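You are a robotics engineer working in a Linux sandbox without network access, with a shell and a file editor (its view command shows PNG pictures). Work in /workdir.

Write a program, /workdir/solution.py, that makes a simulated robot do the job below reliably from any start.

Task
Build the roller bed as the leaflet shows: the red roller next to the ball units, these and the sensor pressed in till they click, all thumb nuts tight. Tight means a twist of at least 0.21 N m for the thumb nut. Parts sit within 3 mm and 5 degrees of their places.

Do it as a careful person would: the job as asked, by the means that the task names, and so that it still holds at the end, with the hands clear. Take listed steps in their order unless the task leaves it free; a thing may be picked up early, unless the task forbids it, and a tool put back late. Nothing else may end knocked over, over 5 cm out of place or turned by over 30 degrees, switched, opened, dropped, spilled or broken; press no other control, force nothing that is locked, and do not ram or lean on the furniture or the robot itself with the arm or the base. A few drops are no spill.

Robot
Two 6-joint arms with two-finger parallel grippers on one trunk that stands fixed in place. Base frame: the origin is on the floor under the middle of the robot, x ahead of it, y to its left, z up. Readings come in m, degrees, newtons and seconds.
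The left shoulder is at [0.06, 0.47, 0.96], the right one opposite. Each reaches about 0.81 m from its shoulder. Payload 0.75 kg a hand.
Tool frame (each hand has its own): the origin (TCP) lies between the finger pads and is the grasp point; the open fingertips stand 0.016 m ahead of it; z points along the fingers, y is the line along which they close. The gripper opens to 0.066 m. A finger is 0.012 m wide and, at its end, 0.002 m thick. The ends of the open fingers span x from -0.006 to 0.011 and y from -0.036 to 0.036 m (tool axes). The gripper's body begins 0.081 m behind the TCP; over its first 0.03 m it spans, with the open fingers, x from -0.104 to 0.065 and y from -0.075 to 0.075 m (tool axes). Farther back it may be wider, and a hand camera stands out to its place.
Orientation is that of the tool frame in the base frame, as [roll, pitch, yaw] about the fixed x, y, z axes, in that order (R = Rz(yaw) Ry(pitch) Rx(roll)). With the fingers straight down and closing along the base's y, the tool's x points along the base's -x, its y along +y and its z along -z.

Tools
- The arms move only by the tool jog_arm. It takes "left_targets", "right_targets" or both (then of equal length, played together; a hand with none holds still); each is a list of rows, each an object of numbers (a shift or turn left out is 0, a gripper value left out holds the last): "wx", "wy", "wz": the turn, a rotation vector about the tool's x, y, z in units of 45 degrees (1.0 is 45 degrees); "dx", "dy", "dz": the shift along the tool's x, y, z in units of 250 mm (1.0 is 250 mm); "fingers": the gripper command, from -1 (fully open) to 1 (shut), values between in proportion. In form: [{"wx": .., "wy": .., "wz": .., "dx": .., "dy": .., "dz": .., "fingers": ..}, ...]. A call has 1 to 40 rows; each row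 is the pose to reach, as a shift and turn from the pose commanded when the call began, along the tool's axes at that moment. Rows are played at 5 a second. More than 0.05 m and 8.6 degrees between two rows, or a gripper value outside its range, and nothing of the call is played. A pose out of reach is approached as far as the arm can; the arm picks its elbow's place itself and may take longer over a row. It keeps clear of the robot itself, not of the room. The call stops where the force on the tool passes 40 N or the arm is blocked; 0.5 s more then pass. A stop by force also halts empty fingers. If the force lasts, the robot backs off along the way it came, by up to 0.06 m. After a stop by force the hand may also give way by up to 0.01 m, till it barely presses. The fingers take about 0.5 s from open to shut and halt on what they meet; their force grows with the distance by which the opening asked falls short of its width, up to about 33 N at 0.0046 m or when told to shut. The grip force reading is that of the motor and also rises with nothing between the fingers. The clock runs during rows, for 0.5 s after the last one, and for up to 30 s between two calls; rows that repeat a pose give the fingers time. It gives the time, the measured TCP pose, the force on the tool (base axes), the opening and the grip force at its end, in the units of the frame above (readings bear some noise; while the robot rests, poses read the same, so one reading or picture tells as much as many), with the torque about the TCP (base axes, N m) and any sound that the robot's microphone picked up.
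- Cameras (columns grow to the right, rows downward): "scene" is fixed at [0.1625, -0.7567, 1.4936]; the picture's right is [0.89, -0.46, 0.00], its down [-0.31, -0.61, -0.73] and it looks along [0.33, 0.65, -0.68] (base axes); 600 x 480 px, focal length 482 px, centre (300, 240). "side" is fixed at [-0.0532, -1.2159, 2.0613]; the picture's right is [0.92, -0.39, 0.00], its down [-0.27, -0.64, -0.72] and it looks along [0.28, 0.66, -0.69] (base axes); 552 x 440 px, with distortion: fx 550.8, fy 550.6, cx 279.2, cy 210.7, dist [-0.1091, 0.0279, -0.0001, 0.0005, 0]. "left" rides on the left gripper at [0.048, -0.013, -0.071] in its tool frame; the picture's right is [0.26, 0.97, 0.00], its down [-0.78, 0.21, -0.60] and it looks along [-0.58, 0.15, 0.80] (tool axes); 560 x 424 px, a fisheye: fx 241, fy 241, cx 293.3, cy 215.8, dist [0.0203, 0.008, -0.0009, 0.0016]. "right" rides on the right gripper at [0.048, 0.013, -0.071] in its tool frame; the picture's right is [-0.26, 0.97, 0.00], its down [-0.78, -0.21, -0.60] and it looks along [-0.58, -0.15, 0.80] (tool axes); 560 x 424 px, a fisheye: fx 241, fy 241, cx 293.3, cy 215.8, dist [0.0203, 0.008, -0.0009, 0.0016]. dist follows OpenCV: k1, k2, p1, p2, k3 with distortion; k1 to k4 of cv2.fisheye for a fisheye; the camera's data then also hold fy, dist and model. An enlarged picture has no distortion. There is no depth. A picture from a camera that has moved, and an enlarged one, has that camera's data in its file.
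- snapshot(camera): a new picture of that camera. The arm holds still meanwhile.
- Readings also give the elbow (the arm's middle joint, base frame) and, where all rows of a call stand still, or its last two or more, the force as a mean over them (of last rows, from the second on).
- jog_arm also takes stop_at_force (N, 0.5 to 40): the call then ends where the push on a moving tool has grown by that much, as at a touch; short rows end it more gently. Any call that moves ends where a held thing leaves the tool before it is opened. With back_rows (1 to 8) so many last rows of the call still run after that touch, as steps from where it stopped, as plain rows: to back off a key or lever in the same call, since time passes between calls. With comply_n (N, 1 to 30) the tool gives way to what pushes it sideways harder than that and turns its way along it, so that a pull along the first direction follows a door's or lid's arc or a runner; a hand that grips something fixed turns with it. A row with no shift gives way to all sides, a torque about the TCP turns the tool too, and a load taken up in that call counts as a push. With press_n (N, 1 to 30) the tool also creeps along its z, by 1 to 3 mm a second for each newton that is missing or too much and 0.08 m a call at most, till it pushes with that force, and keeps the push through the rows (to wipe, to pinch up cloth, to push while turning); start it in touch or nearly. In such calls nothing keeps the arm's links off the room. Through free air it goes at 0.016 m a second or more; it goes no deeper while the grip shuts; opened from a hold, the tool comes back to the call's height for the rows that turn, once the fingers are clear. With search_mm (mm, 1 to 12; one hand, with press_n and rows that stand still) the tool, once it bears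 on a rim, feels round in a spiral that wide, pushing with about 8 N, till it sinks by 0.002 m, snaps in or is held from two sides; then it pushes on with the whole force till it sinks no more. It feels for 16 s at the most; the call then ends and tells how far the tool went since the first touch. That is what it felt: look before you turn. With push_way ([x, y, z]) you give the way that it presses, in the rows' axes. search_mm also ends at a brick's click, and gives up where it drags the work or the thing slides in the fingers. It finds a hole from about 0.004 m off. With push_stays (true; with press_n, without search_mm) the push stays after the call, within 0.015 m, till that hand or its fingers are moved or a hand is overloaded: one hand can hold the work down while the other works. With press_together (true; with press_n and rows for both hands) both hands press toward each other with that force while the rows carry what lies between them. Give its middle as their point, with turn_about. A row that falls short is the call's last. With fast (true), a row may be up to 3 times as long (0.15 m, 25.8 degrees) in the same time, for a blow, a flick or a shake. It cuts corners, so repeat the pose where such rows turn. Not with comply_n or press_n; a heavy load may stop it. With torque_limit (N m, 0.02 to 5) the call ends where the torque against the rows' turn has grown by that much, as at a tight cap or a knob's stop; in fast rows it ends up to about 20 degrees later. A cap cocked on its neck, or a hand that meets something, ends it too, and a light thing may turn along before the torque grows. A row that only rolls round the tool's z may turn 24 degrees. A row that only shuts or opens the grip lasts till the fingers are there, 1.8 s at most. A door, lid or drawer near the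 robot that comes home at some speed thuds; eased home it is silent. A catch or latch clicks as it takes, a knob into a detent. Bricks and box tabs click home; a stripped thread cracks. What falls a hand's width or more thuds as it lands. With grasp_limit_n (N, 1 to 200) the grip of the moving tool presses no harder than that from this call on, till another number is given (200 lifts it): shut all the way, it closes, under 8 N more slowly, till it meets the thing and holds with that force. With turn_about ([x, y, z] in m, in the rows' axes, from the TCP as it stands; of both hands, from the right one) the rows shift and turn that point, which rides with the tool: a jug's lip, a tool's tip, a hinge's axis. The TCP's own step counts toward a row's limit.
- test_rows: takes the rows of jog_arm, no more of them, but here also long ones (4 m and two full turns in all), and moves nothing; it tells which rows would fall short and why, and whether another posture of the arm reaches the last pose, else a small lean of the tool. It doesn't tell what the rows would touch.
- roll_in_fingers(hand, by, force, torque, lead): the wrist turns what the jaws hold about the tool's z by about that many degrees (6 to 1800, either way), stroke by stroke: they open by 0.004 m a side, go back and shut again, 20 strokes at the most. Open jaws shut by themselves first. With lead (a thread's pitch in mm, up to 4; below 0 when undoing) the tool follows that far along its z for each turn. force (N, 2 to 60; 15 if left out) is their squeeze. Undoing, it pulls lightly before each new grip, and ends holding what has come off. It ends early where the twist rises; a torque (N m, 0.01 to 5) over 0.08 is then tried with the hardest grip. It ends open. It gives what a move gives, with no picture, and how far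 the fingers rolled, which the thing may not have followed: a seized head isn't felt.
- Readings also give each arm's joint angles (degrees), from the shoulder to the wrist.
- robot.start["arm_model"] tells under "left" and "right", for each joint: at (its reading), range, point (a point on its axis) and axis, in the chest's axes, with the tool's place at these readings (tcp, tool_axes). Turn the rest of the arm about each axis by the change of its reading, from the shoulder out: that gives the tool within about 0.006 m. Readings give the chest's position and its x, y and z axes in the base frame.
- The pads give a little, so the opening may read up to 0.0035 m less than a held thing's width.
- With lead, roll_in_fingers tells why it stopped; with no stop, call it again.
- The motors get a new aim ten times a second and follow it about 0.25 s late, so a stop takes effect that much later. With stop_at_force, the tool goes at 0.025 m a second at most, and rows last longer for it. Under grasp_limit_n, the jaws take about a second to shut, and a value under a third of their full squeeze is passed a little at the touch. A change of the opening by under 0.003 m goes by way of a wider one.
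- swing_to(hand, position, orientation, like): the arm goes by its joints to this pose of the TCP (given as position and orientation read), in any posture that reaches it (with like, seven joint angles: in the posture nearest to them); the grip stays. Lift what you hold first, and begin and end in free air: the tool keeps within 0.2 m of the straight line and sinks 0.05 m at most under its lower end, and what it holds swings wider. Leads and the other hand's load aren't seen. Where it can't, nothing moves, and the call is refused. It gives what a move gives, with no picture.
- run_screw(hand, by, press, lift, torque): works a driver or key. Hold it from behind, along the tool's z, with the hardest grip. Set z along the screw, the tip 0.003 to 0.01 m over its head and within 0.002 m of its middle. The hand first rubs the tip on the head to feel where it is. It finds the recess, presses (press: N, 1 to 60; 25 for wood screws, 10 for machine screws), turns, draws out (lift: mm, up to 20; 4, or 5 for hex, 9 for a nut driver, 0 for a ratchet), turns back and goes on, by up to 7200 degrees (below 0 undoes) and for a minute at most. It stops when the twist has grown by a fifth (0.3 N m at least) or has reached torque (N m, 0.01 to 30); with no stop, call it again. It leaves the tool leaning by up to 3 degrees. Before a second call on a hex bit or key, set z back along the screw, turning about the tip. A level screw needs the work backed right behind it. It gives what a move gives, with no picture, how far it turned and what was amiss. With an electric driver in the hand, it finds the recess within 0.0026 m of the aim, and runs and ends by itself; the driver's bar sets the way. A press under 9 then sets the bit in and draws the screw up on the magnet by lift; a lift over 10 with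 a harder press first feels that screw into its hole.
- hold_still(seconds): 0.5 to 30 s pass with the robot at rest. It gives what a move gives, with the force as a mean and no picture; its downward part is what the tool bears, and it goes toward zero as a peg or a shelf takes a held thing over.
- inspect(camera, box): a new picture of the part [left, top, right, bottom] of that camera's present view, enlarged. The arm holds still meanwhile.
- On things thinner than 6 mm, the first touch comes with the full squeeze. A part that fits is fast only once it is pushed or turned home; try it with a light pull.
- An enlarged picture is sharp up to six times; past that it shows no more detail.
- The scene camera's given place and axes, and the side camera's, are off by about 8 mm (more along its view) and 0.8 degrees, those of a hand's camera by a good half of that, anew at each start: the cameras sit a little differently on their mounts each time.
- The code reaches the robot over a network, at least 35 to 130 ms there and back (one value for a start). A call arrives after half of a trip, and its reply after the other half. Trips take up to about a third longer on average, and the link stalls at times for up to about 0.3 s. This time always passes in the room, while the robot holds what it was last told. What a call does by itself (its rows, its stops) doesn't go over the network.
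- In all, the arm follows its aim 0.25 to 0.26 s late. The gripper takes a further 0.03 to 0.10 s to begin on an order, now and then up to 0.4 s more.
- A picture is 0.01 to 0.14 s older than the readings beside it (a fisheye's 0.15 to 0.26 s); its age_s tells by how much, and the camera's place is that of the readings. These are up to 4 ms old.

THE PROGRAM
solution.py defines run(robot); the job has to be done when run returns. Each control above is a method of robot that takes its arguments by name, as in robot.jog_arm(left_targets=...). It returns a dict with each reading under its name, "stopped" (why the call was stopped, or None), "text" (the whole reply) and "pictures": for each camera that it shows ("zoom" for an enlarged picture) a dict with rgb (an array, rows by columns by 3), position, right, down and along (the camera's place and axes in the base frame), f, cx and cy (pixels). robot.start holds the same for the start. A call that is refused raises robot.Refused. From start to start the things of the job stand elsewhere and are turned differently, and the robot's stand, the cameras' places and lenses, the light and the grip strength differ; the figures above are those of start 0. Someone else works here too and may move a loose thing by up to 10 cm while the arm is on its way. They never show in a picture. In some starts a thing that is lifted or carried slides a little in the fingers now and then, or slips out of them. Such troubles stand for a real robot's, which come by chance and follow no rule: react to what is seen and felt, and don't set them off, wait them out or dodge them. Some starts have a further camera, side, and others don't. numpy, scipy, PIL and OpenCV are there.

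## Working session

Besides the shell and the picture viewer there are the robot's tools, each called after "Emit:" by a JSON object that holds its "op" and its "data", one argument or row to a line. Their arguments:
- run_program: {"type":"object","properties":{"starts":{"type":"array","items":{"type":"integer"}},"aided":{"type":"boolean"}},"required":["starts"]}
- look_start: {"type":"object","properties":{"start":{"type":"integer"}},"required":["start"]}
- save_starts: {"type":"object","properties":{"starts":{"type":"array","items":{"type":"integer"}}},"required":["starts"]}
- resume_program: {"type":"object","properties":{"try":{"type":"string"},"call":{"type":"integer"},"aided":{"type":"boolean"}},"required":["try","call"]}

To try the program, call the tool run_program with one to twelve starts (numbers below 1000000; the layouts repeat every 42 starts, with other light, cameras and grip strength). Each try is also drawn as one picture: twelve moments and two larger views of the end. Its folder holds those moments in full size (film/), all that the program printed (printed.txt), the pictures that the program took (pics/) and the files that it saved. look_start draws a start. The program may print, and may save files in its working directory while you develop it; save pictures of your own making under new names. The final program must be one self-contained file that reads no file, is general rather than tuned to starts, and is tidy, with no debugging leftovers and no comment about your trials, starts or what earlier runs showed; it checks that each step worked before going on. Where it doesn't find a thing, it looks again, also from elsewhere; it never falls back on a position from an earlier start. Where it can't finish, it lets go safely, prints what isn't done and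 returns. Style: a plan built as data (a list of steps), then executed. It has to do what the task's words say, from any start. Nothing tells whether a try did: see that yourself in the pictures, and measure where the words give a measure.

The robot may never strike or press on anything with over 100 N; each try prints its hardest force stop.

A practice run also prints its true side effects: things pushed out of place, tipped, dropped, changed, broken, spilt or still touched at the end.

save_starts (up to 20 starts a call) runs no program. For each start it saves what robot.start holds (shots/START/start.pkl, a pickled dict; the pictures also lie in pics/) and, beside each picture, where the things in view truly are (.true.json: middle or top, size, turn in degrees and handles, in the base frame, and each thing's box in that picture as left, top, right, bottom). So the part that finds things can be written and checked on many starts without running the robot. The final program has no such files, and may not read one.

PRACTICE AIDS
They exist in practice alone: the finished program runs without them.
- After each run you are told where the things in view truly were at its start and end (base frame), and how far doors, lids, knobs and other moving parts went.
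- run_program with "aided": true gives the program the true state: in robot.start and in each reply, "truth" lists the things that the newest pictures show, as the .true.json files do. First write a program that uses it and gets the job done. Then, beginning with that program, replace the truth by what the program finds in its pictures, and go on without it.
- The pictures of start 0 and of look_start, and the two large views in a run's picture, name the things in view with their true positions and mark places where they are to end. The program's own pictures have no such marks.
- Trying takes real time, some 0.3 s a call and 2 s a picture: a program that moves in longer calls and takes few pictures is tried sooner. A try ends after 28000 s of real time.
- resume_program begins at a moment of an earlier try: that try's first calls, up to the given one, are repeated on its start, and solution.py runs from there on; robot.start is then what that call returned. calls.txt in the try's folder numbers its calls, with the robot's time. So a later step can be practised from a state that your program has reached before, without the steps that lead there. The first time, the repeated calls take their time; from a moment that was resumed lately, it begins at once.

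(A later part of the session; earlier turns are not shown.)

```bash
cd /workdir && cat src/e_calib.py src/f_cell.py
```

```text
# ---------------------------------------------------------------- calibration

class Calibration:
    """The frame's place and both arms' joint offsets and camera mounts, from hand pictures of the frame."""

    ARM_SPREAD = np.r_[np.array([0.7, 0.7, 0.7, 2.5, 2.5, 2.5]) * DEG, [3.5 * MM] * 3, [0.45 * DEG] * 3]

    def __init__(self, arms):
        self.arms = list(arms)
        self.origin = self.frame = np.eye(4)
        self.values = np.zeros(4 + 12 * len(self.arms))
        self.spread = np.r_[0.2, 0.2, 2 * MM, 0.3, np.tile(self.ARM_SPREAD, len(self.arms))]
        self.covariance = np.diag(self.spread ** 2)
        self.sightings = []

    def begin(self, T):
        self.origin = self.frame = pose((*T[:2, 3], BENCH), rot_z(heading(T[:, 0])))

    def slopes(self, arm, read, of_frame):
        """The camera's pose, that of the frame or tool, and how the values move it as the camera sees it."""
        q = read + arm.offsets
        tool = arm.forward(q)
        camera, target = tool @ arm.mount, self.frame if of_frame else tool
        J, first = np.zeros((6, len(self.values))), 4 + 12 * self.arms.index(arm)
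        if of_frame:
            J[[0, 1, 2, 5], [0, 1, 2, 3]] = 1
            J[:, first:first + 6] = -arm.jacobian(q, target[:3, 3])
        J[:3, first + 6:first + 9] = J[3:, first + 9:first + 12] = -tool[:3, :3]
        J[:3, first + 9:first + 12] = -np.cross(tool[:3, :3].T, target[:3, 3] - camera[:3, 3]).T
        return camera, target, J

    def add(self, arm, view, fit, of_frame=True):
        floor = np.repeat([0.25 * MM, 0.08 * DEG] if of_frame else [0.3 * MM, 0.5 * DEG], 3)
        weight = np.linalg.inv(np.linalg.inv(fit.information + np.eye(6)) + np.diag(floor ** 2))
        self.sightings.append((arm, view.read, of_frame, view.pose, fit.pose, weight))
        self.solve(3 if len(self.sightings) > 20 else 6)

    def review(self, pictures):
        """Fits the frame anew in the pictures that were taken while little was known."""
        for arm, view in pictures:
            self.sightings = [sighting for sighting in self.sightings if sighting[1] is not view.read]
            self.sight_frame(arm, view)

    def solve(self, laps):
        for lap in range(laps):
            H, b = np.diag(self.spread ** -2), -self.values / self.spread ** 2
            self.misfits = []
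            for arm, read, of_frame, assumed, seen, weight in self.sightings:
                camera, target, J = self.slopes(arm, read, of_frame)
                back = assumed @ inv(camera)
                J = np.kron(np.eye(2), back[:3, :3]) @ J
                gap = twist_between(back @ target, seen)
                self.misfits.append(gap @ weight @ gap)
                trust = weight / (1 + self.misfits[-1] / (15 if lap else 1000))
                H, b = H + J.T @ trust @ J, b + J.T @ trust @ gap
            self.covariance = np.linalg.inv(H)
            self.values = self.values + self.covariance @ b
            self.frame = nudged(self.origin, np.r_[self.values[:3], 0, 0, self.values[3]])
            for arm, own in zip(self.arms, self.values[4:].reshape(-1, 12)):
                arm.offsets, arm.mount = own[:6], nudged(arm.given_mount, own[6:])

    def sight_frame(self, arm, view, others=()):
        """Fits the frame in a hand picture and learns from it. Tells whether it was seen well."""
        view.pose, _, J = self.slopes(arm, view.read, True)
        spread = 4 * J @ self.covariance @ J.T + np.diag(np.repeat([1.0 * MM, 0.3 * DEG], 3) ** 2)
        doubt = np.sqrt(spread[0, 0] + spread[1, 1])
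        if doubt < 4 * MM:
            fit = fit_edges([view], FRAME.shape, self.frame, spread, (5, 3, 2, 2), others)
        else:
            turned = [self.frame @ pose(turn=rot_z(a * DEG)) for a in np.linspace(-1, 1, 7) * min(8, 200 * doubt)]
            half = min(0.05, 1.2 * doubt)
            fits = [fit_edges([view], FRAME.shape, self.frame, spread, (10, 7, 5, 4, 3, 2, 2), others, start)
                    for start in search_edges(view, FRAME.shape, turned, grid(half, half, 0.004))[:2] + [self.frame]]
            fit = max(fits, key=lambda fit: fit.score)
        good = fit.score > 0.5 and fit.count > 120
        if good:
            self.add(arm, view, fit)
            view.pose = self.slopes(arm, view.read, True)[0]
        dbg("sight", arm.hand, "doubt %.1f score %.2f n %d" % (doubt / MM, fit.score, fit.count), np.round(self.misfits[-1:]))
        return good

    def sight_fingers(self, arm, view):
        view.pose = arm.tool @ arm.mount
        fit = fit_edges([view], finger_outline(arm.opening), arm.tool, [4 * MM] * 3 + [0.5 * DEG] * 3,
                        (24, 16, 10, 6, 3, 2))
        dbg("fingers", arm.hand, fit.score, twist_between(arm.tool, fit.pose) * 1000)
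        if fit.score > 0.85:
            self.add(arm, view, fit, of_frame=False)


# ---------------------------------------------------------------- the work cell: what is where, and moving about in it

WRIST_REACH = 0.598
# Where along the frame (mm), from how far (m), and aside, slant and roll (degrees).
CALIBRATION_VIEWS = [(60, 0.3, 0, 20, 0), (120, 0.22, -50, 45, -20), (100, 0.22, 45, 45, 35), (120, 0.22, 0, 60, 0),
                     (120, 0.22, 0, 25, -60), (120, 0.24, -20, 30, -130), (100, 0.24, 0, 25, 60),
                     (120, 0.24, 20, 30, 130)]


def leaning(azimuth, lean):
    """Fingers down, then leant so that they point along the azimuth; the jaws stay level."""
    return rot_z(azimuth) @ rot_y(-lean) @ DOWN


def pinch(point, turn):
    return pose(point - turn @ PAD, turn)


def within_reach(arm, T):
    """T, drawn toward the shoulder as far as the arm's length demands."""
    wrist = T[:3, 3] - T[:3, 2] * WRIST_TO_TCP - arm.shoulder
    return shifted(T, level(wrist) * min(0.0, np.sqrt(max(WRIST_REACH ** 2 - wrist[2] ** 2, 0)) - norm(wrist[:2])))


def viewpoint(arm, point, distance, azimuth, slant, roll, above):
    """The tool pose that shows a point so far above the picture's middle, seen at a slant from the vertical."""
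    sight = rot_z(azimuth) @ rot_y(-slant) @ -UP
    own = arm.mount[:3, :3] @ rot_x(above) @ UP
    turn = axes_from(sight, rot_z(azimuth)[:, 1]) @ rot_z(roll) @ axes_from(own, (0, 1.0, 0)).T
    return pose(point - sight * distance - turn @ arm.mount[:3, 3], turn)


def home(arm):
    return pose(arm.shoulder + (0.25, arm.side * 0.06, 0.06), DOWN)


class Cell:
    def __init__(self, robot):
        self.robot = robot
        self.left, self.right = self.arms = [Arm(robot, hand) for hand in HANDS]
        self.calibration = Calibration(self.arms)
        self.things = []
        self.held = {}

    @property
    def frame(self):
        return self.calibration.frame

    def on_frame(self, x, y, z):
        return apply(self.frame, np.array([x, y, z]) * MM)

    def other(self, arm):
        return self.right if arm is self.left else self.left

    def standing(self, but=()):
        """Everything that is not in a hand."""
        carried = [thing for thing, _ in self.held.values()]
        return [Thing(FRAME, self.frame)] + [t for t in self.things if t not in carried and t not in but]

    def screens(self, thing=None):
        """What may hide a thing, or the frame, in a picture."""
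        for arm, (carried, in_hand) in self.held.items():
            carried.pose = arm.tool @ in_hand
        if thing is None:
            return [(t.kind.shape, t.pose) for t in self.things
                    if t.kind.width and norm(t.middle - self.frame[:3, 3]) < 0.25]
        return [(t.kind.shape, t.pose) for t in self.things + [Thing(FRAME, self.frame)] if t is not thing
                and t.kind not in (LEAFLET, BACKDROP, DECK)
                and norm(t.middle - thing.middle) < t.kind.radius + thing.kind.radius + 0.04]

    def gaps(self, points, but=()):
        """The distances of points from the bench and what stands on it; 3 cm counts as plenty."""
        distances = np.minimum(points[:, 2] - BENCH, 0.03)
        low, high = points.min(0), points.max(0)
        for thing in self.standing(but):
            middle = thing.middle
            if norm(middle - np.clip(middle, low, high)) < thing.kind.radius + 0.03:
                distances = np.minimum(distances, thing.distance(points) - 0.004 * (thing.kind is LEAFLET))
        return distances

    def hand_room(self, T, opening):
        points, berth = hand_points(round(opening / MM))
        return min(0.022, (self.gaps(apply(T, points)) - berth).min())

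    def travel_room(self, arm, q, opening):
        T = arm.forward(q)
        room = self.hand_room(T, opening)
        if arm in self.held:
            thing, in_hand = self.held[arm]
            room = min(room, self.gaps(apply(T @ in_hand, thing.kind.skin)).min())
        return room

    def way_to(self, arm, T, opening):
        """Joint angles along a way to a pose that keeps off everything, by way of higher and nearer places."""
        ends = [arm.tool, T]
        q_ends = [arm.q, arm.joints_for(T)]
        least = [self.travel_room(arm, q, opening) for q in q_ends]
        for rise, back in ((0, 0), (0.04, 0), (0.09, 0), (0.06, 0.08), (0.16, 0.04), (0.12, 0.16), (0.25, 0.2)):
            vias = [arm.solve(within_reach(arm, shifted(E, (-back * (E[0, 3] > 0.4), 0, rise * (E[2, 3] < 1.0)))))
                    for E in ends if rise]
            corners = [q_ends[0]] + [q for q in vias if q is not None] + [q_ends[1]]
            path = []
            for a, b in zip(corners, corners[1:]):
                way = twist_between(arm.forward(a), arm.forward(b))
                n = 1 + int(max(norm(way[:3]) / 0.03, np.abs(b - a).max() / (7 * DEG)))
                path += [a + (b - a) * k / n for k in range(1, n + 1)]

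            def clear(q):
                place = arm.forward(q)[:3, 3]
                wanted = min(0.02, *(room - 2 * MM + 0.2 * norm(place - E[:3, 3]) for room, E in zip(least, ends)))
                return self.travel_room(arm, q, opening) >= wanted
            if all(clear(q) for q in path):
                return path
        raise Trouble(f"the {arm.hand} hand finds no free way")

    def travel(self, arm, T, opening=None, alone=True):
        if alone:
            self.park(self.other(arm))
        arm.anchor()
        path = self.way_to(arm, T, max(arm.opening, opening or 0))
        path.insert(-1, path[-1] + 0.3 * ((path[-2] if len(path) > 1 else arm.q) - path[-1]))
        arm.drift *= 0.5
        move({arm: arm.along(path, opening, rest=2)})
        if norm(arm.miss(T)) > 0.012 or np.abs(arm.q - path[-1]).max() > 20 * DEG:
            arm.anchored = False
            raise Trouble(f"the {arm.hand} arm did not get to where it was sent")

    def park(self, arm):
        if norm(arm.miss(home(arm))) > 0.03:
            self.travel(arm, home(arm), alone=False)

    def nearer_arm(self, point):
        return self.left if point[1] > 0 else self.right

    def arm_at_hand(self, point):
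        return min(self.arms, key=lambda arm: norm(arm.tool[:3, 3] - point) + norm(arm.shoulder - point))

    def face(self, arm, point, distance, aside=0, slant=15, roll=0, above=14):
        """Brings a hand's camera before a point, as near as can be to the view asked for (in degrees)."""
        changes = [(a, s, d) for a in (0, -25, 25, -50, 50) for s in (0, 10, -10, 20, 30, 40) for d in (0, 0.05, 0.12)]
        for a, s, d in sorted(changes, key=lambda c: abs(c[0]) / 20 + abs(c[1]) / 10 + c[2] / 0.04):
            T = viewpoint(arm, point, distance + d, heading(point - arm.shoulder) + (aside + a) * DEG,
                          (slant + s) * DEG, roll * DEG, above * DEG)
            if (arm.strain(T[None])[0] < 1.5 and self.hand_room(T, FULL_OPENING) > 0.02
                    and self.hand_room(shifted(T, -0.04 * UP), FULL_OPENING) > 0.015):
                return self.travel(arm, T, FULL_OPENING)
        raise Trouble(f"the {arm.hand} camera cannot be brought before a place")

    def calibrate(self):
        """Finds the frame, and learns from pictures of it where the hands and their cameras truly are."""
        for arm in self.arms:
            arm.swing(arm.aim(arm.joints_for(home(arm))))
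        set_fingers(self.arms, FULL_OPENING)
        for arm in self.arms:
            view = arm.look()
            view.usable[:] = 1
            self.calibration.sight_fingers(arm, view)
        pictures = [(self.right, self.find_frame(self.right))]
        self.things = [Thing(LEAFLET, pose(self.frame[:3, 3] + (0.09, y, 0))) for y in (-0.2, 0.2)]
        for arm in (self.right, self.left):
            for x, distance, aside, slant, roll in CALIBRATION_VIEWS:
                with contextlib.suppress(Trouble):
                    self.face(arm, self.on_frame(-arm.side * x, -15, 30), distance, -arm.side * aside, slant,
                              -arm.side * roll, 18)
                    pictures.append((arm, self.sight_frame(arm)))
        self.calibration.review(pictures)
        self.things += [Thing(BACKDROP, pose(self.frame[:3, 3])), Thing(DECK, np.eye(4))]
        for arm in self.arms:
            dbg("calibrated", arm.hand, arm.offsets / DEG, self.frame[:3, 3] * 1000, np.round(self.calibration.misfits))
            if sum(sighting[0] is arm for sighting in self.calibration.sightings) < 5:
                raise Trouble(f"the {arm.hand} camera does not show the frame well enough")

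    def find_frame(self, arm):
        for x, y, aside in ((0.52, -0.02, -12), (0.5, -0.15, 10), (0.5, 0.1, -20), (0.42, -0.02, 20)):
            guess = np.array([x, y, BENCH])
            self.face(arm, guess, 0.44, aside, 25, 0, 20)
            view = arm.look()
            poses = [pose(guess, rot_z(a * DEG)) for a in range(-106, -73, 4)]
            fits = [fit_edges([view], FRAME.shape, T, [0.02, 0.02, 0.015, 0.05, 0.05, 0.05], (8, 6, 5, 4, 3, 2))
                    for T in search_edges(view, FRAME.shape, poses, grid(0.16, 0.2, 0.008))[:4]]
            fit = max(fits, key=lambda fit: fit.score)
            dbg("first", fit.score, fit.count, fit.pose[:3, 3] * 1000)
            if fit.score > 0.55 and fit.count > 500:
                self.calibration.begin(fit.pose)
                self.calibration.add(arm, view, fit)
                return view
        raise Trouble("the frame is not to be seen")

    def sight_frame(self, arm, at=None, radius=0.05):
        view = arm.look(at, radius)
        self.calibration.sight_frame(arm, view, self.screens())
        keep(view, "frame", items=[("FRAME", self.frame)])
        return view
```

```bash
cd /workdir && cat src/g_sight.py
```

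```text
# ---------------------------------------------------------------- finding things

# What lies about, in the order in which it is sought, with its length, width and surround on the chart (mm).
STOCK = {RAIL: (330, 20, 8), RED_ROLLER: (118, 30, 10), STEEL_ROLLER: (116, 20, 12), BOARD: (210, 140, 14),
         REST: (245, 130, 14), NUT: (20, 20, 10), SENSOR: (20, 20, 10), BALL_UNIT: (20, 20, 10)}


class Chart:
    """The bench from above, pieced together from views, without what the leaflet hides."""

    PIXEL = 2 * MM

    def __init__(self, views, frame, leaflet):
        x, y = np.meshgrid(np.arange(-0.246, 0.32, self.PIXEL), np.arange(-0.634, 0.635, self.PIXEL))
        self.points = frame[:3, 3] + np.stack([x, y, 0 * x + 0.016], -1)
        self.tints, self.light = np.full(x.shape, GREEN), np.ones(x.shape, np.float32)
        self.sights, best = 0 * self.points + UP, np.zeros(x.shape)
        wedge = [(x, y, z) for x, z in ((-0.008, 0), (0.115, 0.28), (0.21, 0.28), (0.21, 0)) for y in (-0.222, 0.222)]
        for view in views:
            view.paint(view.usable, apply(leaflet.pose, wedge), 0)
            pixels, sights = view.project(self.points), unit(view.position - self.points)
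            steep = view.shows(pixels) * sights[..., 2]
            better, best = steep > np.maximum(best, 0.55), np.maximum(best, steep)
            self.sights[better] = sights[better]
            light = cv2.GaussianBlur(view.rgb[..., 1], (0, 0), 1)
            bench = light[view.tints == GREEN]
            self.tints[better] = sample(view.tints, pixels, cv2.INTER_NEAREST)[better]
            self.light[better] = sample(light, pixels)[better] / (np.median(bench) if len(bench) > 5000 else 130)
        self.seen = best > 0.55

    def evidence(self, kind):
        """How much each pixel looks like that kind of thing."""
        plain = (self.tints == kind.colour).astype(np.float32)
        if kind in (BOARD, REST):
            return (plain * (self.light < 0.7) + (self.tints != GREEN)) / 2
        if kind is RAIL:
            return plain * (self.light > 0.85)
        if kind.colour != GREY:
            return cv2.morphologyEx(plain, cv2.MORPH_CLOSE, np.ones((7, 7)))
        steel = cv2.morphologyEx(plain, cv2.MORPH_OPEN, np.ones((2, 2))) * (0.3 + np.clip(self.light - 0.5, 0, 1))
        if kind is BALL_UNIT:
            return np.abs(steel - cv2.medianBlur(np.uint8(150 * steel), 25) / 150) * 1.5
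        return steel

    def guesses(self, kind):
        """Place, line of sight, heading and mark of each spot where such a thing may lie, the likeliest first."""
        length, width, rim = np.array(STOCK[kind]) * MM / self.PIXEL
        u, v = np.meshgrid(*[np.arange(-int(kind.radius / self.PIXEL) - 12, int(kind.radius / self.PIXEL) + 13)] * 2)
        yaws = np.arange(0, 180, 180 if kind in SMALL else 2 if kind is RAIL else 5) * DEG
        evidence, marks = self.evidence(kind).astype(np.float32), []
        for yaw in yaws:
            c, s = np.cos(yaw), np.sin(yaw)
            beyond = np.maximum(np.abs(u * c + v * s) - length / 2, np.abs(v * c - u * s) - width / 2)
            inside, around = beyond <= 0, (beyond > 1) & (beyond <= 1 + rim)
            marks.append(cv2.filter2D(evidence, -1, inside / inside.sum() - around / around.sum()))
        best, turn = np.max(marks, 0), np.argmax(marks, 0)
        peaks = np.argwhere((best > 0.12) & self.seen & (best >= cv2.dilate(best, np.ones((11, 11)))))
        peaks = sorted(map(tuple, peaks), key=lambda at: -best[at])
        return [(self.points[at], self.sights[at], yaws[turn[at]], best[at]) for at in peaks]


def laid(kind, turn, place):
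    """The pose of a thing that is turned so and rests on that place."""
    middle = turn @ kind.middle
    return pose(place - (middle[0], middle[1], (kind.skin @ turn[2]).min()), turn)


def ways_to_lie(kind, yaw, propped):
    if kind in SMALL:
        return [rot_z(azimuth) @ rot_y(tilt) @ rot_z(phase * DEG) for tilt in np.arange(0, 181, 22.5) * DEG
                for azimuth in np.linspace(0, 2 * np.pi, max(1, round(16 * np.sin(tilt))), endpoint=False)
                for phase in ((0, 22.5) if kind is NUT else (0,))]
    slopes = np.arange(-3, 4) * 0.01 / kind.radius if propped else [0]
    return [rot_z(yaw + (more + half) * DEG) @ rot_y(np.pi / 2 * (kind in ROLLERS) + slope) for slope in slopes
            for more in (-3, -1.5, 0, 1.5, 3) for half in ((0, 180) if kind is BOARD else (0,))]


def long_axis(kind, T):
    return T[:3, 2 if kind in SMALL + ROLLERS else 0]


def on_ray(point, sight, height):
    return point + sight * (height - point[2]) / sight[2]


def likeness(view, kind, T):
    """How well the colours in the picture suit such a thing in that pose (0 to 1)."""
    painted, eye = np.zeros_like(view.usable), apply(inv(T), view.position)[2]
    for k, solid in sorted(enumerate(kind.solids), key=lambda s: -abs(eye - np.clip(eye, *np.sort(s[1][:, 2])[[0, -1]]))):
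        view.paint(painted, apply(T, solid), 1 if k else 2)
    rim = 1 + 2 * int(0.1 * np.sqrt(np.count_nonzero(painted))) * (kind.colour != GREY)
    rows, columns = np.nonzero(cv2.dilate(painted, np.ones((rim, rim))) * view.usable)
    if len(rows) < 30:
        return 0.0
    has, should = view.tints[rows, columns] == kind.colour, painted[rows, columns] == 2
    if kind.colour == GREY:
        return min(1.0, has.mean() / 0.4)
    return (has & should).sum() / max((has | should).sum(), 1)


def match(view, kind, poses, reach, spread, others=(), tries=3, credit=lambda fit: 1.0):
    """The best fit of a thing in a view, from poses that may be so far off."""
    middle = apply(poses[0], kind.middle)
    coarse, fine = view.at_scale(middle, 2.0 if kind in SMALL else 1.0), view.at_scale(middle, 3.5)
    fits = []
    for T in search_edges(coarse, kind.shape, poses, grid(reach, reach, 1.5 * MM), 2)[:tries]:
        fit = fit_edges([coarse], kind.shape, T, spread, (4, 3, 2, 2), others)
        if fine is not coarse:
            fit = fit_edges([fine], kind.shape, T, spread, (4, 3, 2), others, fit.pose)
        fit.edges, fit.colours = fit.score, likeness(fine, kind, fit.pose)
        fit.score *= fit.colours * min(1.0, fit.count / 40) * credit(fit)
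        fits.append(fit)
    return max(fits, key=lambda fit: fit.score)


def without_edges_of(others, view, point):
    """A copy of a view in which the edges of known things near a point do not count."""
    rest, scale = copy.copy(view), view.focal[0] / ((point - view.position) @ view.pose[:3, 2])
    rest.usable, rest._reduced = view.usable.copy(), {}
    for shape, T in others:
        _, pixels, normals = visible_edges(view, shape, T)
        along = normals[:, ::-1] * [1, -1] * shape.spacing * scale / 2
        cv2.polylines(rest.usable, np.int32(np.stack([pixels - along, pixels + along], 1) + 0.5), False, 0,
                      round(3 * MM * scale))
    return rest


def spread_of(shift, height, tilt, yaw=None):
    return np.r_[shift * MM, shift * MM, height * MM, np.array([tilt, tilt, yaw or tilt]) * DEG]


def loose_spread(kind):
    return spread_of(4, 3, 12) if kind in SMALL else spread_of(6, 3, 4 if kind in ROLLERS else 0.7, 3)


def squared(kind, T):
    """The pose, set quite upright or quite upside down where it nearly is."""
    if abs(T[2, 2]) < np.cos((11 if kind in SMALL else 2.5) * DEG):
        return T
    return turned_about(T, apply(T, kind.middle), rot_between(T[:3, 2], UP * np.sign(T[2, 2])))


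def shown(view, thing):
    """The share of a thing that lies within a picture."""
    return view.shows(view.project(apply(thing.pose, thing.kind.skin))).mean()


def best_views(views, thing):
    views = [view for view in views if shown(view, thing) > 0.4]
    return sorted(views, key=lambda view: -shown(view, thing) - unit(view.position - thing.middle)[2])[:2]


class Lookout(Cell):
    """Keeps track of where the loose things are."""

    def __init__(self, robot):
        super().__init__(robot)
        self.leaflet = self.astray = None
        self.sought_in_vain, self.upset = [], False

    def loose(self, kind=None):
        return [t for t in self.standing() if t.kind in STOCK and kind in (None, t.kind) and not t.built_in]

    def lacking(self, kind):
        return kind.count - sum(thing.kind is kind for thing in self.things)

    def find_leaflet(self):
        guess = self.frame[:3, 3] + (0.17, 0, 0)
        poses = [pose(guess, rot_z(a * DEG)) for a in range(-28, 29, 4)]
        for arm, aside in ((self.left, 20), (self.right, -20), (self.right, 0), (self.left, 0)):
            self.face(arm, guess + (0.03, arm.side * 0.05, 0.08), 0.45, aside, 55, 0, 25)
            view = arm.look()
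            fit = max((fit_edges([view], LEAFLET.shape, T, spread_of(20, 1, 0.2, 6), (8, 6, 4, 3, 2))
                       for T in search_edges(view, LEAFLET.shape, poses, grid(0.12, 0.24, 0.008))[:4]),
                      key=lambda fit: fit.score)
            dbg("leaflet", fit.score, fit.count, fit.pose[:3, 3])
            if fit.score > 0.75 and fit.count > 70:
                self.leaflet = Thing(LEAFLET, fit.pose)
                self.things = [t for t in self.things if t.kind is not LEAFLET] + [self.leaflet]
                return
        raise Trouble("the leaflet is not to be seen")

    def ground(self, point):
        """The height at which something would come to lie there."""
        column = np.array([(point[0], point[1], BENCH + z * MM) for z in range(62)])
        filled = np.arange(62) == 0
        for thing in self.standing():
            if not thing.kind.width:
                filled |= thing.distance(column, MM) < 0.6 * MM
        return column[filled, 2].max()

    def levels(self, kind, point):
        """The lowest and the highest level that such a thing may rest on near a point."""
        heights = [self.ground(point + step) for step in grid(0.012, 0.012, 0.012)] if kind.width else [BENCH]
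        return sorted({min(heights), max(heights)})

    def may_be_propped(self, kind, point):
        """Whether a part near that point may have fallen onto the frame."""
        beyond = np.abs(apply(inv(self.frame), point)[:2]) - FRAME.high[:2]
        return self.upset and kind.width > 0 and beyond.max() < 0.01 + kind.radius / 2

    def ways_at(self, kind, point, sight, yaw, propped):
        """The poses that a thing may have whose middle is near a line of sight."""
        heights = self.levels(kind, point)
        poses = [laid(kind, turn, np.r_[point[:2], z]) for turn in ways_to_lie(kind, yaw, propped)
                 for z in heights + [BENCH + z * MM for z in (22, 38, 54) if propped]]
        if kind in PEGS and heights[-1] > BENCH:
            poses.append(pose(np.r_[point[:2], heights[-1] - STEM * MM]))
        middles = [apply(T, kind.middle) for T in poses]
        return [shifted(T, on_ray(point, sight, middle[2]) - middle) for T, middle in zip(poses, middles)]

    def rested(self, kind, T, view):
        """A pose seen in a view, slid along the line of sight onto the level that it is near."""
        T = squared(kind, T)
        middle, foot = apply(T, kind.middle), apply(T, kind.skin)[:, 2].min()
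        heights = self.levels(kind, middle)
        if kind in PEGS and heights[-1] > BENCH + STEM * MM and T[2, 2] > 0.99:
            heights.append(heights[-1] - STEM * MM)
        rise, sight = min((z - foot for z in heights), key=abs), view.position - middle
        return shifted(T, sight * rise / sight[2]) if abs(rise) < 9 * MM else T

    def survey(self, near=None):
        """Looks the bench over, from a given place outward, till no part is missing."""
        places = [self.frame[:3, 3] + (x, y, 0.01) for k, y in enumerate((0.55, 0.33, 0.11, -0.11, -0.33, -0.55))
                  for x in (-0.17, 0.02, 0.2)[::(-1) ** k]]
        batches = [places]
        if near is not None:
            self.upset = True
            order = sorted(range(len(places)), key=lambda k: norm(places[k] - near))
            batches = [[near]] + [[places[k] for k in sorted(part)] for part in (order[:4], order[4:])]
        views = []
        for batch in batches:
            for place in batch:
                arm = self.nearer_arm(place)
                with contextlib.suppress(Trouble):
                    self.face(arm, place, 0.41, 0, 8, 0, 27)
                    views.append(arm.look(place, 0.175))
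                    keep(views[-1], "tile", frame=self.frame)
            self.take_stock(views, 0.62 if batch is batches[-1] else 0.8)
            if not any(self.lacking(kind) for kind in STOCK):
                break

    def take_stock(self, views, least):
        """Brings the list of things up to date as far as these views reach."""
        chart = Chart(views, self.frame, self.leaflet)
        for thing in self.loose():
            showing = [view for view in best_views(views, thing) if shown(view, thing) > 0.9]
            if showing and all(self.refit(thing, view).score < 0.4 for view in showing):
                dbg("stock drops", thing.kind.name, thing.middle)
                self.things.remove(thing)
        for kind in filter(self.lacking, STOCK):
            found, tried = [], collections.Counter()
            for point, sight, yaw, mark in chart.guesses(kind):
                doubt = self.doubt(kind, point, sight)
                tried[doubt] += 1
                if doubt == np.inf or tried[doubt] > self.lacking(kind) + 4:
                    continue
                turn = rot_z(yaw) @ rot_y(np.pi / 2 * (kind in ROLLERS))
                rough = Thing(kind, pose(point - turn @ kind.middle, turn))
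                in_vain = sum(k is kind and norm(np.cross(p - point, sight)) < 0.025 for k, p in self.sought_in_vain)
                for view in best_views(views, rough):
                    fit = self.recognise(rough, sight, view, 0.009)
                    rating = fit.score + 0.5 * min(mark, 1) - doubt - 0.2 * in_vain * (fit.score < 0.55 or doubt > 0)
                    found.append((rating, Thing(kind, self.rested(kind, fit.pose, view)), view))
            for rating, thing, view in sorted(found, key=lambda item: -item[0]):
                if self.lacking(kind) and rating > least \
                        and self.doubt(kind, thing.middle, unit(view.position - thing.middle)) < np.inf:
                    self.things.append(thing)
                    dbg("stock", kind.name, "%.2f" % rating, thing.middle * 1000, thing.pose[2, 2].round(2))

    def doubt(self, kind, point, sight):
        """How much the known things speak against such a thing being what is seen at a point."""
        ray = on_ray(point, sight, BENCH + np.arange(15, 76, 6)[:, None] * MM)
        if any(t.kind is kind and t.distance(ray).min() < 2 * MM for t in self.standing()):
            return np.inf
        rivals = [t for t in self.standing() if t.kind in (FRAME, LEAFLET) or bool(t.kind.width) == bool(kind.width)]
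        rivals = [t for t in rivals if t.distance(ray[:5]).min() < (8 if kind.colour == GREY else 2) * MM]
        if self.may_be_propped(kind, point) and all(t.kind is FRAME or t.built_in for t in rivals):
            return 0.2 * bool(rivals and kind.colour == GREY)
        return np.inf if rivals else 0.0

    def recognise(self, thing, sight, view, reach):
        """Fits a loose thing that lies somehow near a line of sight through its supposed middle."""
        def credit(fit):
            """A thing near the frame has to be in plain view and to rest on something, not in it."""
            if not propped:
                return 1.0
            skin, slide = apply(fit.pose, kind.skin), unit(view.position - thing.middle)
            gap = min(abs(self.gaps(skin + slide * s * MM, [thing]).min()) for s in range(-9, 13, 3))
            share = fit.count / len(kind.shape.points)
            return np.exp(-(gap / (6 * MM)) ** 2) * min(1.0, share / (0.4 if kind in SMALL else 0.65))

        kind, others, propped = thing.kind, self.screens(thing), self.may_be_propped(thing.kind, thing.middle)
        yaw, rest = heading(long_axis(kind, thing.pose)), without_edges_of(others, view, thing.middle)
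        poses = self.ways_at(kind, thing.middle, sight, yaw, False) + [thing.pose] * (thing in self.things)
        fit = match(rest if kind is BALL_UNIT else view, kind, poses, reach, loose_spread(kind), others, 8, credit)
        if propped and fit.score < 0.85:
            poses = self.ways_at(kind, thing.middle, sight, yaw, True)
            rival = match(rest, kind, poses, reach, loose_spread(kind), others, 12, credit)
            return rival if rival.score > fit.score + 0.05 else fit
        return fit

    def refit(self, thing, view, reach=0.012, spread=None):
        """Fits a thing near where it is believed to be."""
        if spread is None:
            spread = spread_of(4, 2, 3) if thing.kind in SMALL else spread_of(4, 2, 1, 2)
        phases = (0, 15, 30) if thing.kind is NUT else (0,)
        poses = [thing.pose @ pose(turn=rot_z(phase * DEG)) for phase in phases]
        return match(view, thing.kind, poses, reach, spread, self.screens(thing), 2)

    def glance(self, arm, at, but=None):
        """Checks on the things round a place, and seeks them if they have been moved. Tells whether all was well."""
        view = self.sight_frame(arm) if Thing(FRAME, self.frame).distance([at], 0.1)[0] < 0.1 else arm.look()
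        for thing in self.loose():
            if thing is not but and norm(thing.middle - view.position) < 0.3 + thing.kind.radius / 2 \
                    and shown(view, thing) > 0.9 - 2 * thing.kind.radius:
                fit = self.refit(thing, view)
                if fit.score < 0.4:
                    fit = self.refit(thing, arm.look(thing.middle, thing.kind.radius + 0.03), 0.015, loose_spread(thing.kind))
                if fit.score < 0.3:
                    dbg("glance misses", thing.kind.name, thing.middle, fit.score, fit.count)
                    keep(view, "glance", items=[(NAMES[id(thing.kind)], thing.pose)])
                    self.survey(thing.middle)
                    return False
                if fit.score > 0.5 and thing.distance([at], 0.1)[0] < 0.1:
                    thing.pose = self.rested(thing.kind, fit.pose, view)
        return True

    def study(self, thing):
        """Looks closely at a loose thing, from more sides if need be, to tell just how it lies."""
        kind, arm = thing.kind, self.nearer_arm(thing.middle)
        views, likely, score = [], [], 0
        for aside, slant in ((40, 32), (-45, 32), (0, 15)) if kind in SMALL else ((10, 15), (50, 32), (-45, 32)):
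            self.face(arm, thing.middle, 0.17 + 1.2 * kind.radius, arm.side * aside, slant, 0, 20)
            views.append(arm.look(thing.middle, kind.radius + 0.025))
            fit = self.recognise(thing, UP, views[-1], 0.015)
            dbg("study", kind.name, "%.2f %.2f" % (fit.edges, fit.colours), tw(thing.pose, fit.pose)[:3], fit.pose[:3, 2])
            keep(views[-1], "study", items=[(NAMES[id(kind)], fit.pose)])
            likely.append(Thing(kind, fit.pose))
            T, score = fit.pose, fit.score
            if len(views) > 1:
                score, T = max((self.judge(thing, rival.pose, views) for rival in likely), key=lambda item: item[0])
            if score < 0.15 or score > 0.6 and (kind not in SMALL or abs(T[2, 2]) > 0.99 or len(views) > 1):
                break
        if score < 0.45:
            self.astray = thing
            self.sought_in_vain.append((kind, thing.middle))
            raise Trouble(f"the {kind.name} is not where it was")
        thing.pose = self.rested(kind, T, views[-1])
        if not self.glance(arm, thing.middle, thing):
            raise Trouble("things have been moved")

    def judge(self, thing, T, views):
        """How well a pose of a thing suits the better two views, and the pose with their mean turn."""
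        fits = [match(view, thing.kind, [T], 0.009, spread_of(4, 2, 5, 12), self.screens(thing)) for view in views]
        second, first = sorted(fits, key=lambda fit: fit.score)[-2:]
        turn = rot_between(first.pose[:3, 2], unit(first.pose[:3, 2] + second.pose[:3, 2]))
        return (first.score + second.score) / 2, turned_about(first.pose, apply(first.pose, thing.kind.middle), turn)

    def seek(self, thing):
        """Finds a thing anew that is no longer known to be where it was."""
        self.things.remove(thing)
        self.survey(np.r_[thing.middle[:2], BENCH + 0.01])
        for found in self.loose(thing.kind):
            if norm(found.middle - thing.middle) < 0.02:
                found.tries = thing.tries
```

```bash
cd /workdir && cat src/h_plan.py src/j_main.py
```

```text
# ---------------------------------------------------------------- choosing grips

SPIN_STEP = 7.5
SPINS = np.array([pose(turn=rot_z(a * DEG)) for a in np.arange(0, 360, SPIN_STEP)])
END_OVER_END = pose(turn=rot_x(np.pi))
LEVEL_AXIS = rot_x(np.pi / 2)
RELAY_COST = 2.5


class Seat:
    """A place for a thing (mm, in the frame's axes), and the heights above it at which the thing may catch."""

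    def __init__(self, position, turn=None, ledges=()):
        self.pose, self.ledges = pose(np.multiply(position, MM), turn), [ledge * MM for ledge in ledges]
        self.holder = None


def hole(y):
    return Seat((HOLE_X, y, BLOCK_TOP - STEM), None, [STEM])


def slot(x):
    return Seat((x, 0, AXLE_HEIGHT), LEVEL_AXIS, [22])


def grip_on(kind, slant):
    """The tool's pose in the axes of a round thing that it grips at a slant (degrees) to the thing's axis."""
    turn = leaning(0, slant * DEG)
    if kind in ROLLERS:
        return pinch(turn[:, 2] * 4 * MM, turn)
    low, high = kind.shape.cylinders[0][3:]
    c, s = np.cos(slant * DEG), np.sin(slant * DEG)
    corner = (3.5 + 3.5 * abs(c) + 4.9 * abs(s)) * MM
    return pinch(UP * (low + corner if c > 0.55 else high - corner - MM if c < -0.55 else (low + high) / 2), turn)


def backed(T, distance):
    """The tool's pose drawn upward, as straight as the jaws allow."""
    return shifted(T, distance * unit(UP - T[:3, 1] * T[2, 1]))


def spun(kind, T, grip, either_end):
    """The tool poses that hold a round thing so, all round its axis."""
    if abs(T[2, 2]) < 0.99:
        T = pose(T[:3, 3], axes_from(T[:3, 2], np.cross(UP, T[:3, 2])))
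    ends = [np.eye(4), END_OVER_END] if either_end and kind in ROLLERS else [np.eye(4)]
    return np.concatenate([T @ end @ SPINS @ grip for end in ends])


class Planner(Lookout):
    """Works out how a thing is to be gripped, and where it has to be set down on its way."""

    def crowding(self, T, thing):
        """How cramped the open hand is round a thing (infinite if there is no room), and the opening to use."""
        for gap, least, extra in ((5.5, 1.0, 0), (3.5, 1.0, 1.0), (2.0, -0.5, LAST_RESORT)):
            opening = thing.kind.width + 2 * gap * MM
            points, berth = hand_points(round(opening / MM))
            gaps = self.gaps(np.vstack([apply(T, points), apply(backed(T, 0.02), points)]), [thing]) - np.tile(berth, 2)
            if gaps.min() > least * MM:
                return extra + np.log1p(0.25 * np.exp(-gaps / (3 * MM)).sum()), opening
            if gaps.min() < -4 * MM:
                break
        return np.inf, None

    def effort(self, arm, poses):
        """The cost of many tool poses, obstacles aside."""
        raised = poses.copy()
        raised[:, 2, 3] += 0.04
        lean, roll = np.arccos(-0.999999 * poses[:, 2, 2]) / DEG, np.abs(np.arcsin(0.999999 * poses[:, 2, 1])) / DEG
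        cost = arm.strain(poses) + 0.2 * arm.strain(raised) + (lean / 55) ** 2 + (roll / 28) ** 2
        return np.where((lean < 64) & (roll < 39), cost + LAST_RESORT * ((lean > 56) | (roll > 32)), np.inf)

    def best_of(self, arm, poses, thing):
        """Cost, pose and opening of the best among many tool poses at a thing."""
        best, efforts = (np.inf, None, None), self.effort(arm, poses)
        for k in np.argsort(efforts):
            if efforts[k] + 0.2 >= best[0]:
                break
            cost, opening = self.crowding(poses[k], thing)
            if efforts[k] + cost < best[0]:
                best = efforts[k] + cost, poses[k], opening
        return best

    def grips(self, thing, T, either_end=True):
        """For each arm and slant that will do, the best way to have the hand round the thing at this pose."""
        kind = thing.kind
        table = {(arm, slant): self.best_of(arm, spun(kind, T, grip_on(kind, slant), either_end), thing)
                 for arm in self.arms for slant in range(-175, 181, 5) if kind in SMALL or abs(abs(slant) - 90) <= 45}
        return {key: entry for key, entry in table.items() if entry[0] < np.inf}

    def free_spots(self, thing, handy):
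        """Spots on the bench; those near a handy place and with room for a thing come first."""
        spots = np.r_[self.frame[:2, 3], BENCH] + (-0.03, 0, 0) + grid(0.16, 0.52, 0.02)
        room = np.min([t.distance(spots + 0.008 * UP, 0.15) for t in self.standing([thing])], axis=0)
        cramped = np.maximum(thing.kind.radius + 0.045 - room, 0)
        return spots[np.argsort(np.linalg.norm(spots[:, :2] - handy[:2], axis=1) + 8 * cramped)]

    def stations(self, thing):
        """Seats on free parts of the bench where a thing can be set down and gripped anew."""
        kind, seats = thing.kind, []
        turns = [rot_z(a * DEG) @ LEVEL_AXIS for a in range(0, 180 if kind in ROLLERS else 360, 45)]
        for handy in ((0.25, 0), (0.42, 0.36 * np.sign(thing.middle[1]))):
            spot = self.free_spots(thing, handy)[0]
            for turn in turns + [np.eye(3)] * (kind in SMALL):
                T = laid(kind, turn, spot)
                if min(t.distance(apply(T, kind.skin)).min() for t in self.standing([thing])) > 0.012:
                    T = inv(self.frame) @ T
                    seats.append(Seat(T[:3, 3] / MM, T[:3, :3]))
        return seats

    def over_free_spot(self, arm):
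        """A tool pose, leaning as now, that has the held thing a little above a free part of the bench."""
        thing, in_hand = self.held[arm]
        turn = (arm.tool @ in_hand)[:3, :3]
        for spot in self.free_spots(thing, (0.42, 0.3 * arm.side))[:200:10]:
            poses = np.array([laid(thing.kind, spin[:3, :3] @ turn, spot + 6 * MM * UP) for spin in SPINS])
            cost, T, _ = self.best_of(arm, poses @ inv(in_hand), thing)
            if cost < LAST_RESORT:
                return shifted(T, 0.015 * UP)
        raise Trouble(f"there is no room to lay the {thing.kind.name} down")

    def next_leg(self, thing, goals, spare_seats, legs_so_far):
        """Arm, tool pose and opening for picking a thing up, and the seat to take it to next."""
        def leg(before, after):
            return min(((before[key][0] + after[key][0], key) for key in before if key in after),
                       key=lambda item: item[0], default=(np.inf, None))

        here = self.grips(thing, thing.pose, False)
        tables = {goal: self.grips(thing, self.frame @ goal.pose) for goal in goals}
        to_go, relay = dict.fromkeys(goals, 0.0), RELAY_COST * (1 + legs_so_far)
        if here and min(leg(here, table)[0] for table in tables.values()) > relay + 2.5:
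            stops = [*self.stations(thing), *spare_seats]
            for seat in stops:
                tables[seat], to_go[seat] = self.grips(thing, self.frame @ seat.pose), np.inf
            for seat in 3 * stops:
                to_go[seat] = relay + min(leg(tables[seat], tables[other])[0] + to_go[other] for other in tables)
        seat = min(tables, key=lambda seat: leg(here, tables[seat])[0] + to_go[seat])
        cost, key = leg(here, tables[seat])
        if cost + to_go[seat] == np.inf:
            dbg("no leg", len(here), [len(t) for t in tables.values()], thing.pose)
            raise Trouble(f"there is no room to grip the {thing.kind.name}")
        dbg("leg", thing.kind.name, key[0].hand, key[1], "cost %.1f+%.1f" % (here[key][0], tables[seat][key][0]), "then %.1f" % to_go[seat], seat.pose[:3, 3] / MM, seat.pose[:3, 2])
        return key[0], here[key][1], here[key][2], seat

    def rail_grip(self, arm, rail, poses, cants=(0,)):
        """Cost, tool pose in the rail's axes and opening of a grip that serves one arm at all these poses."""
        ways = [(x, skew, lean, shallow, flip, cant) for x in (155, 140, 125, 105) for lean in range(0, 51, 5)
                for skew in ((0, 8, 15, 20, 25) if x == 155 else (0,)) for shallow in (0, 2.6)
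                for flip in (0, np.pi) for cant in cants]
        grips = np.array([pinch(np.array([-arm.side * x, 0, 8.5 + 2.5 * min(lean / 35, 1) + shallow]) * MM,
                                rot_x(cant * DEG) @ leaning((arm.side * (skew - 90) + 90) * DEG, lean * DEG)
                                @ rot_z(flip)) for x, skew, lean, shallow, flip, cant in ways])
        efforts = np.array([(skew / 12) ** 2 + abs(x - 130) / 80 + shallow + (cant / 10) ** 2
                            for x, skew, _, shallow, _, cant in ways])
        efforts += sum(self.effort(arm, T @ grips) for T in poses)
        best = np.inf, None, None
        for k in np.argsort(efforts):
            if efforts[k] >= best[0]:
                break
            costs, openings = zip(*(self.crowding(T @ grips[k], rail) for T in poses))
            if efforts[k] + sum(costs) < best[0]:
                best = efforts[k] + sum(costs), grips[k], min(openings)
                way = ways[k]
        if poses[0] is rail.pose: dbg("rail grip", arm.hand, best[0] < np.inf and way, "%.1f" % best[0])
        return best

    def strokes(self, nut, seated):
        """Arm, grip and range of spin (degrees) in which a nut on its stud is best turned."""
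        best, T = (np.inf,), pose(seated[:3, 3])
        for arm in self.arms:
            for slant in range(-10, 51, 5):
                poses = T @ SPINS @ grip_on(NUT, slant)
                costs = [effort + self.crowding(P, nut)[0] if effort < np.inf else effort
                         for P, effort in zip(poses, self.effort(arm, poses))]
                for first in range(len(SPINS)):
                    for steps in (3, 9, 15, 21, 27):
                        cost = max((costs + costs)[first:first + steps + 1]) + 25 / steps
                        if cost < best[0]:
                            best = cost, arm, grip_on(NUT, slant), SPIN_STEP * first, SPIN_STEP * (first + steps)
        if best[0] == np.inf:
            raise Trouble("there is no room to turn the nut")
        dbg("strokes", best[1].hand, "%.1f slant %.0f" % (best[0], np.arcsin(best[2][0, 2]) / DEG), best[3:])
        return best[1:]


# ---------------------------------------------------------------- the plan

ATTEMPTS = 10


class Step:
    """What is to be done, by which skill, with which kind of part, and where."""

    def __init__(self, name, skill, kind=None, seat=None):
        self.name, self.skill, self.kind, self.seat = name, skill, kind, seat
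        self.attempts, self.ran = 0, False

    @property
    def done(self):
        return self.seat.holder is not None if self.seat else self.ran

    def carry_out(self, fitter):
        self.attempts += 1
        self.skill(fitter, *((self.kind, self.seat) if self.seat else ()))
        self.ran = True


def make_plan():
    sides, ends = (("far", 1), ("near", -1)), (("left", -1), ("right", 1))
    return [
        Step("find the frame", Fitter.calibrate),
        Step("find the leaflet", Fitter.find_leaflet),
        Step("find the parts", Fitter.survey),
        Step("press in the sensor", Fitter.fit_peg, SENSOR, hole(0)),
        *(Step(f"press in the {name} ball unit", Fitter.fit_peg, BALL_UNIT, hole(side * HOLE_Y))
          for name, side in sides),
        Step("lay in the red roller", Fitter.fit_roller, RED_ROLLER, slot(SLOTS[0])),
        *(Step(f"lay in steel roller {k}", Fitter.fit_roller, STEEL_ROLLER, slot(x))
          for k, x in enumerate(SLOTS[1:], 1)),
        *(Step(f"put on the {name} guide rail", Fitter.fit_rail, RAIL,
               Seat((0, side * STUD_Y, WALL_TOP), None, [STUD_TOP - WALL_TOP, RAIL_HEIGHT])) for name, side in sides),
        *(Step(f"tighten the {name} {which} thumb nut", Fitter.fit_nut, NUT,
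               Seat((end * STUD_X, side * STUD_Y, NUT_SEAT))) for name, side in sides for which, end in ends),
    ]


def run(robot):
    robot = Spy(robot)
    fitter, plan = Fitter(robot), make_plan()
    mishaps = (Trouble, robot.Refused, ValueError, cv2.error)
    while step := next((step for step in plan if not step.done), None):
        if step.attempts == ATTEMPTS:
            break
        try:
            dbg("STEP", step.name)
            robot.fitter = fitter
            step.carry_out(fitter)
        except mishaps as mishap:
            print(f"{step.name}: {mishap}")
            dbg("TROUBLE", mishap, *([__import__("traceback").format_exc()] * (not isinstance(mishap, Trouble))))
            with contextlib.suppress(*mishaps):
                fitter.recover([step.seat for step in plan if step.seat])
    for withdraw in (fitter.free_hands, lambda: fitter.park(fitter.left), lambda: fitter.park(fitter.right)):
        with contextlib.suppress(*mishaps):
            withdraw()
    undone = [step.name for step in plan if not step.done]
    print("Not done: " + "; ".join(undone) if undone else "The roller bed is built.")
```

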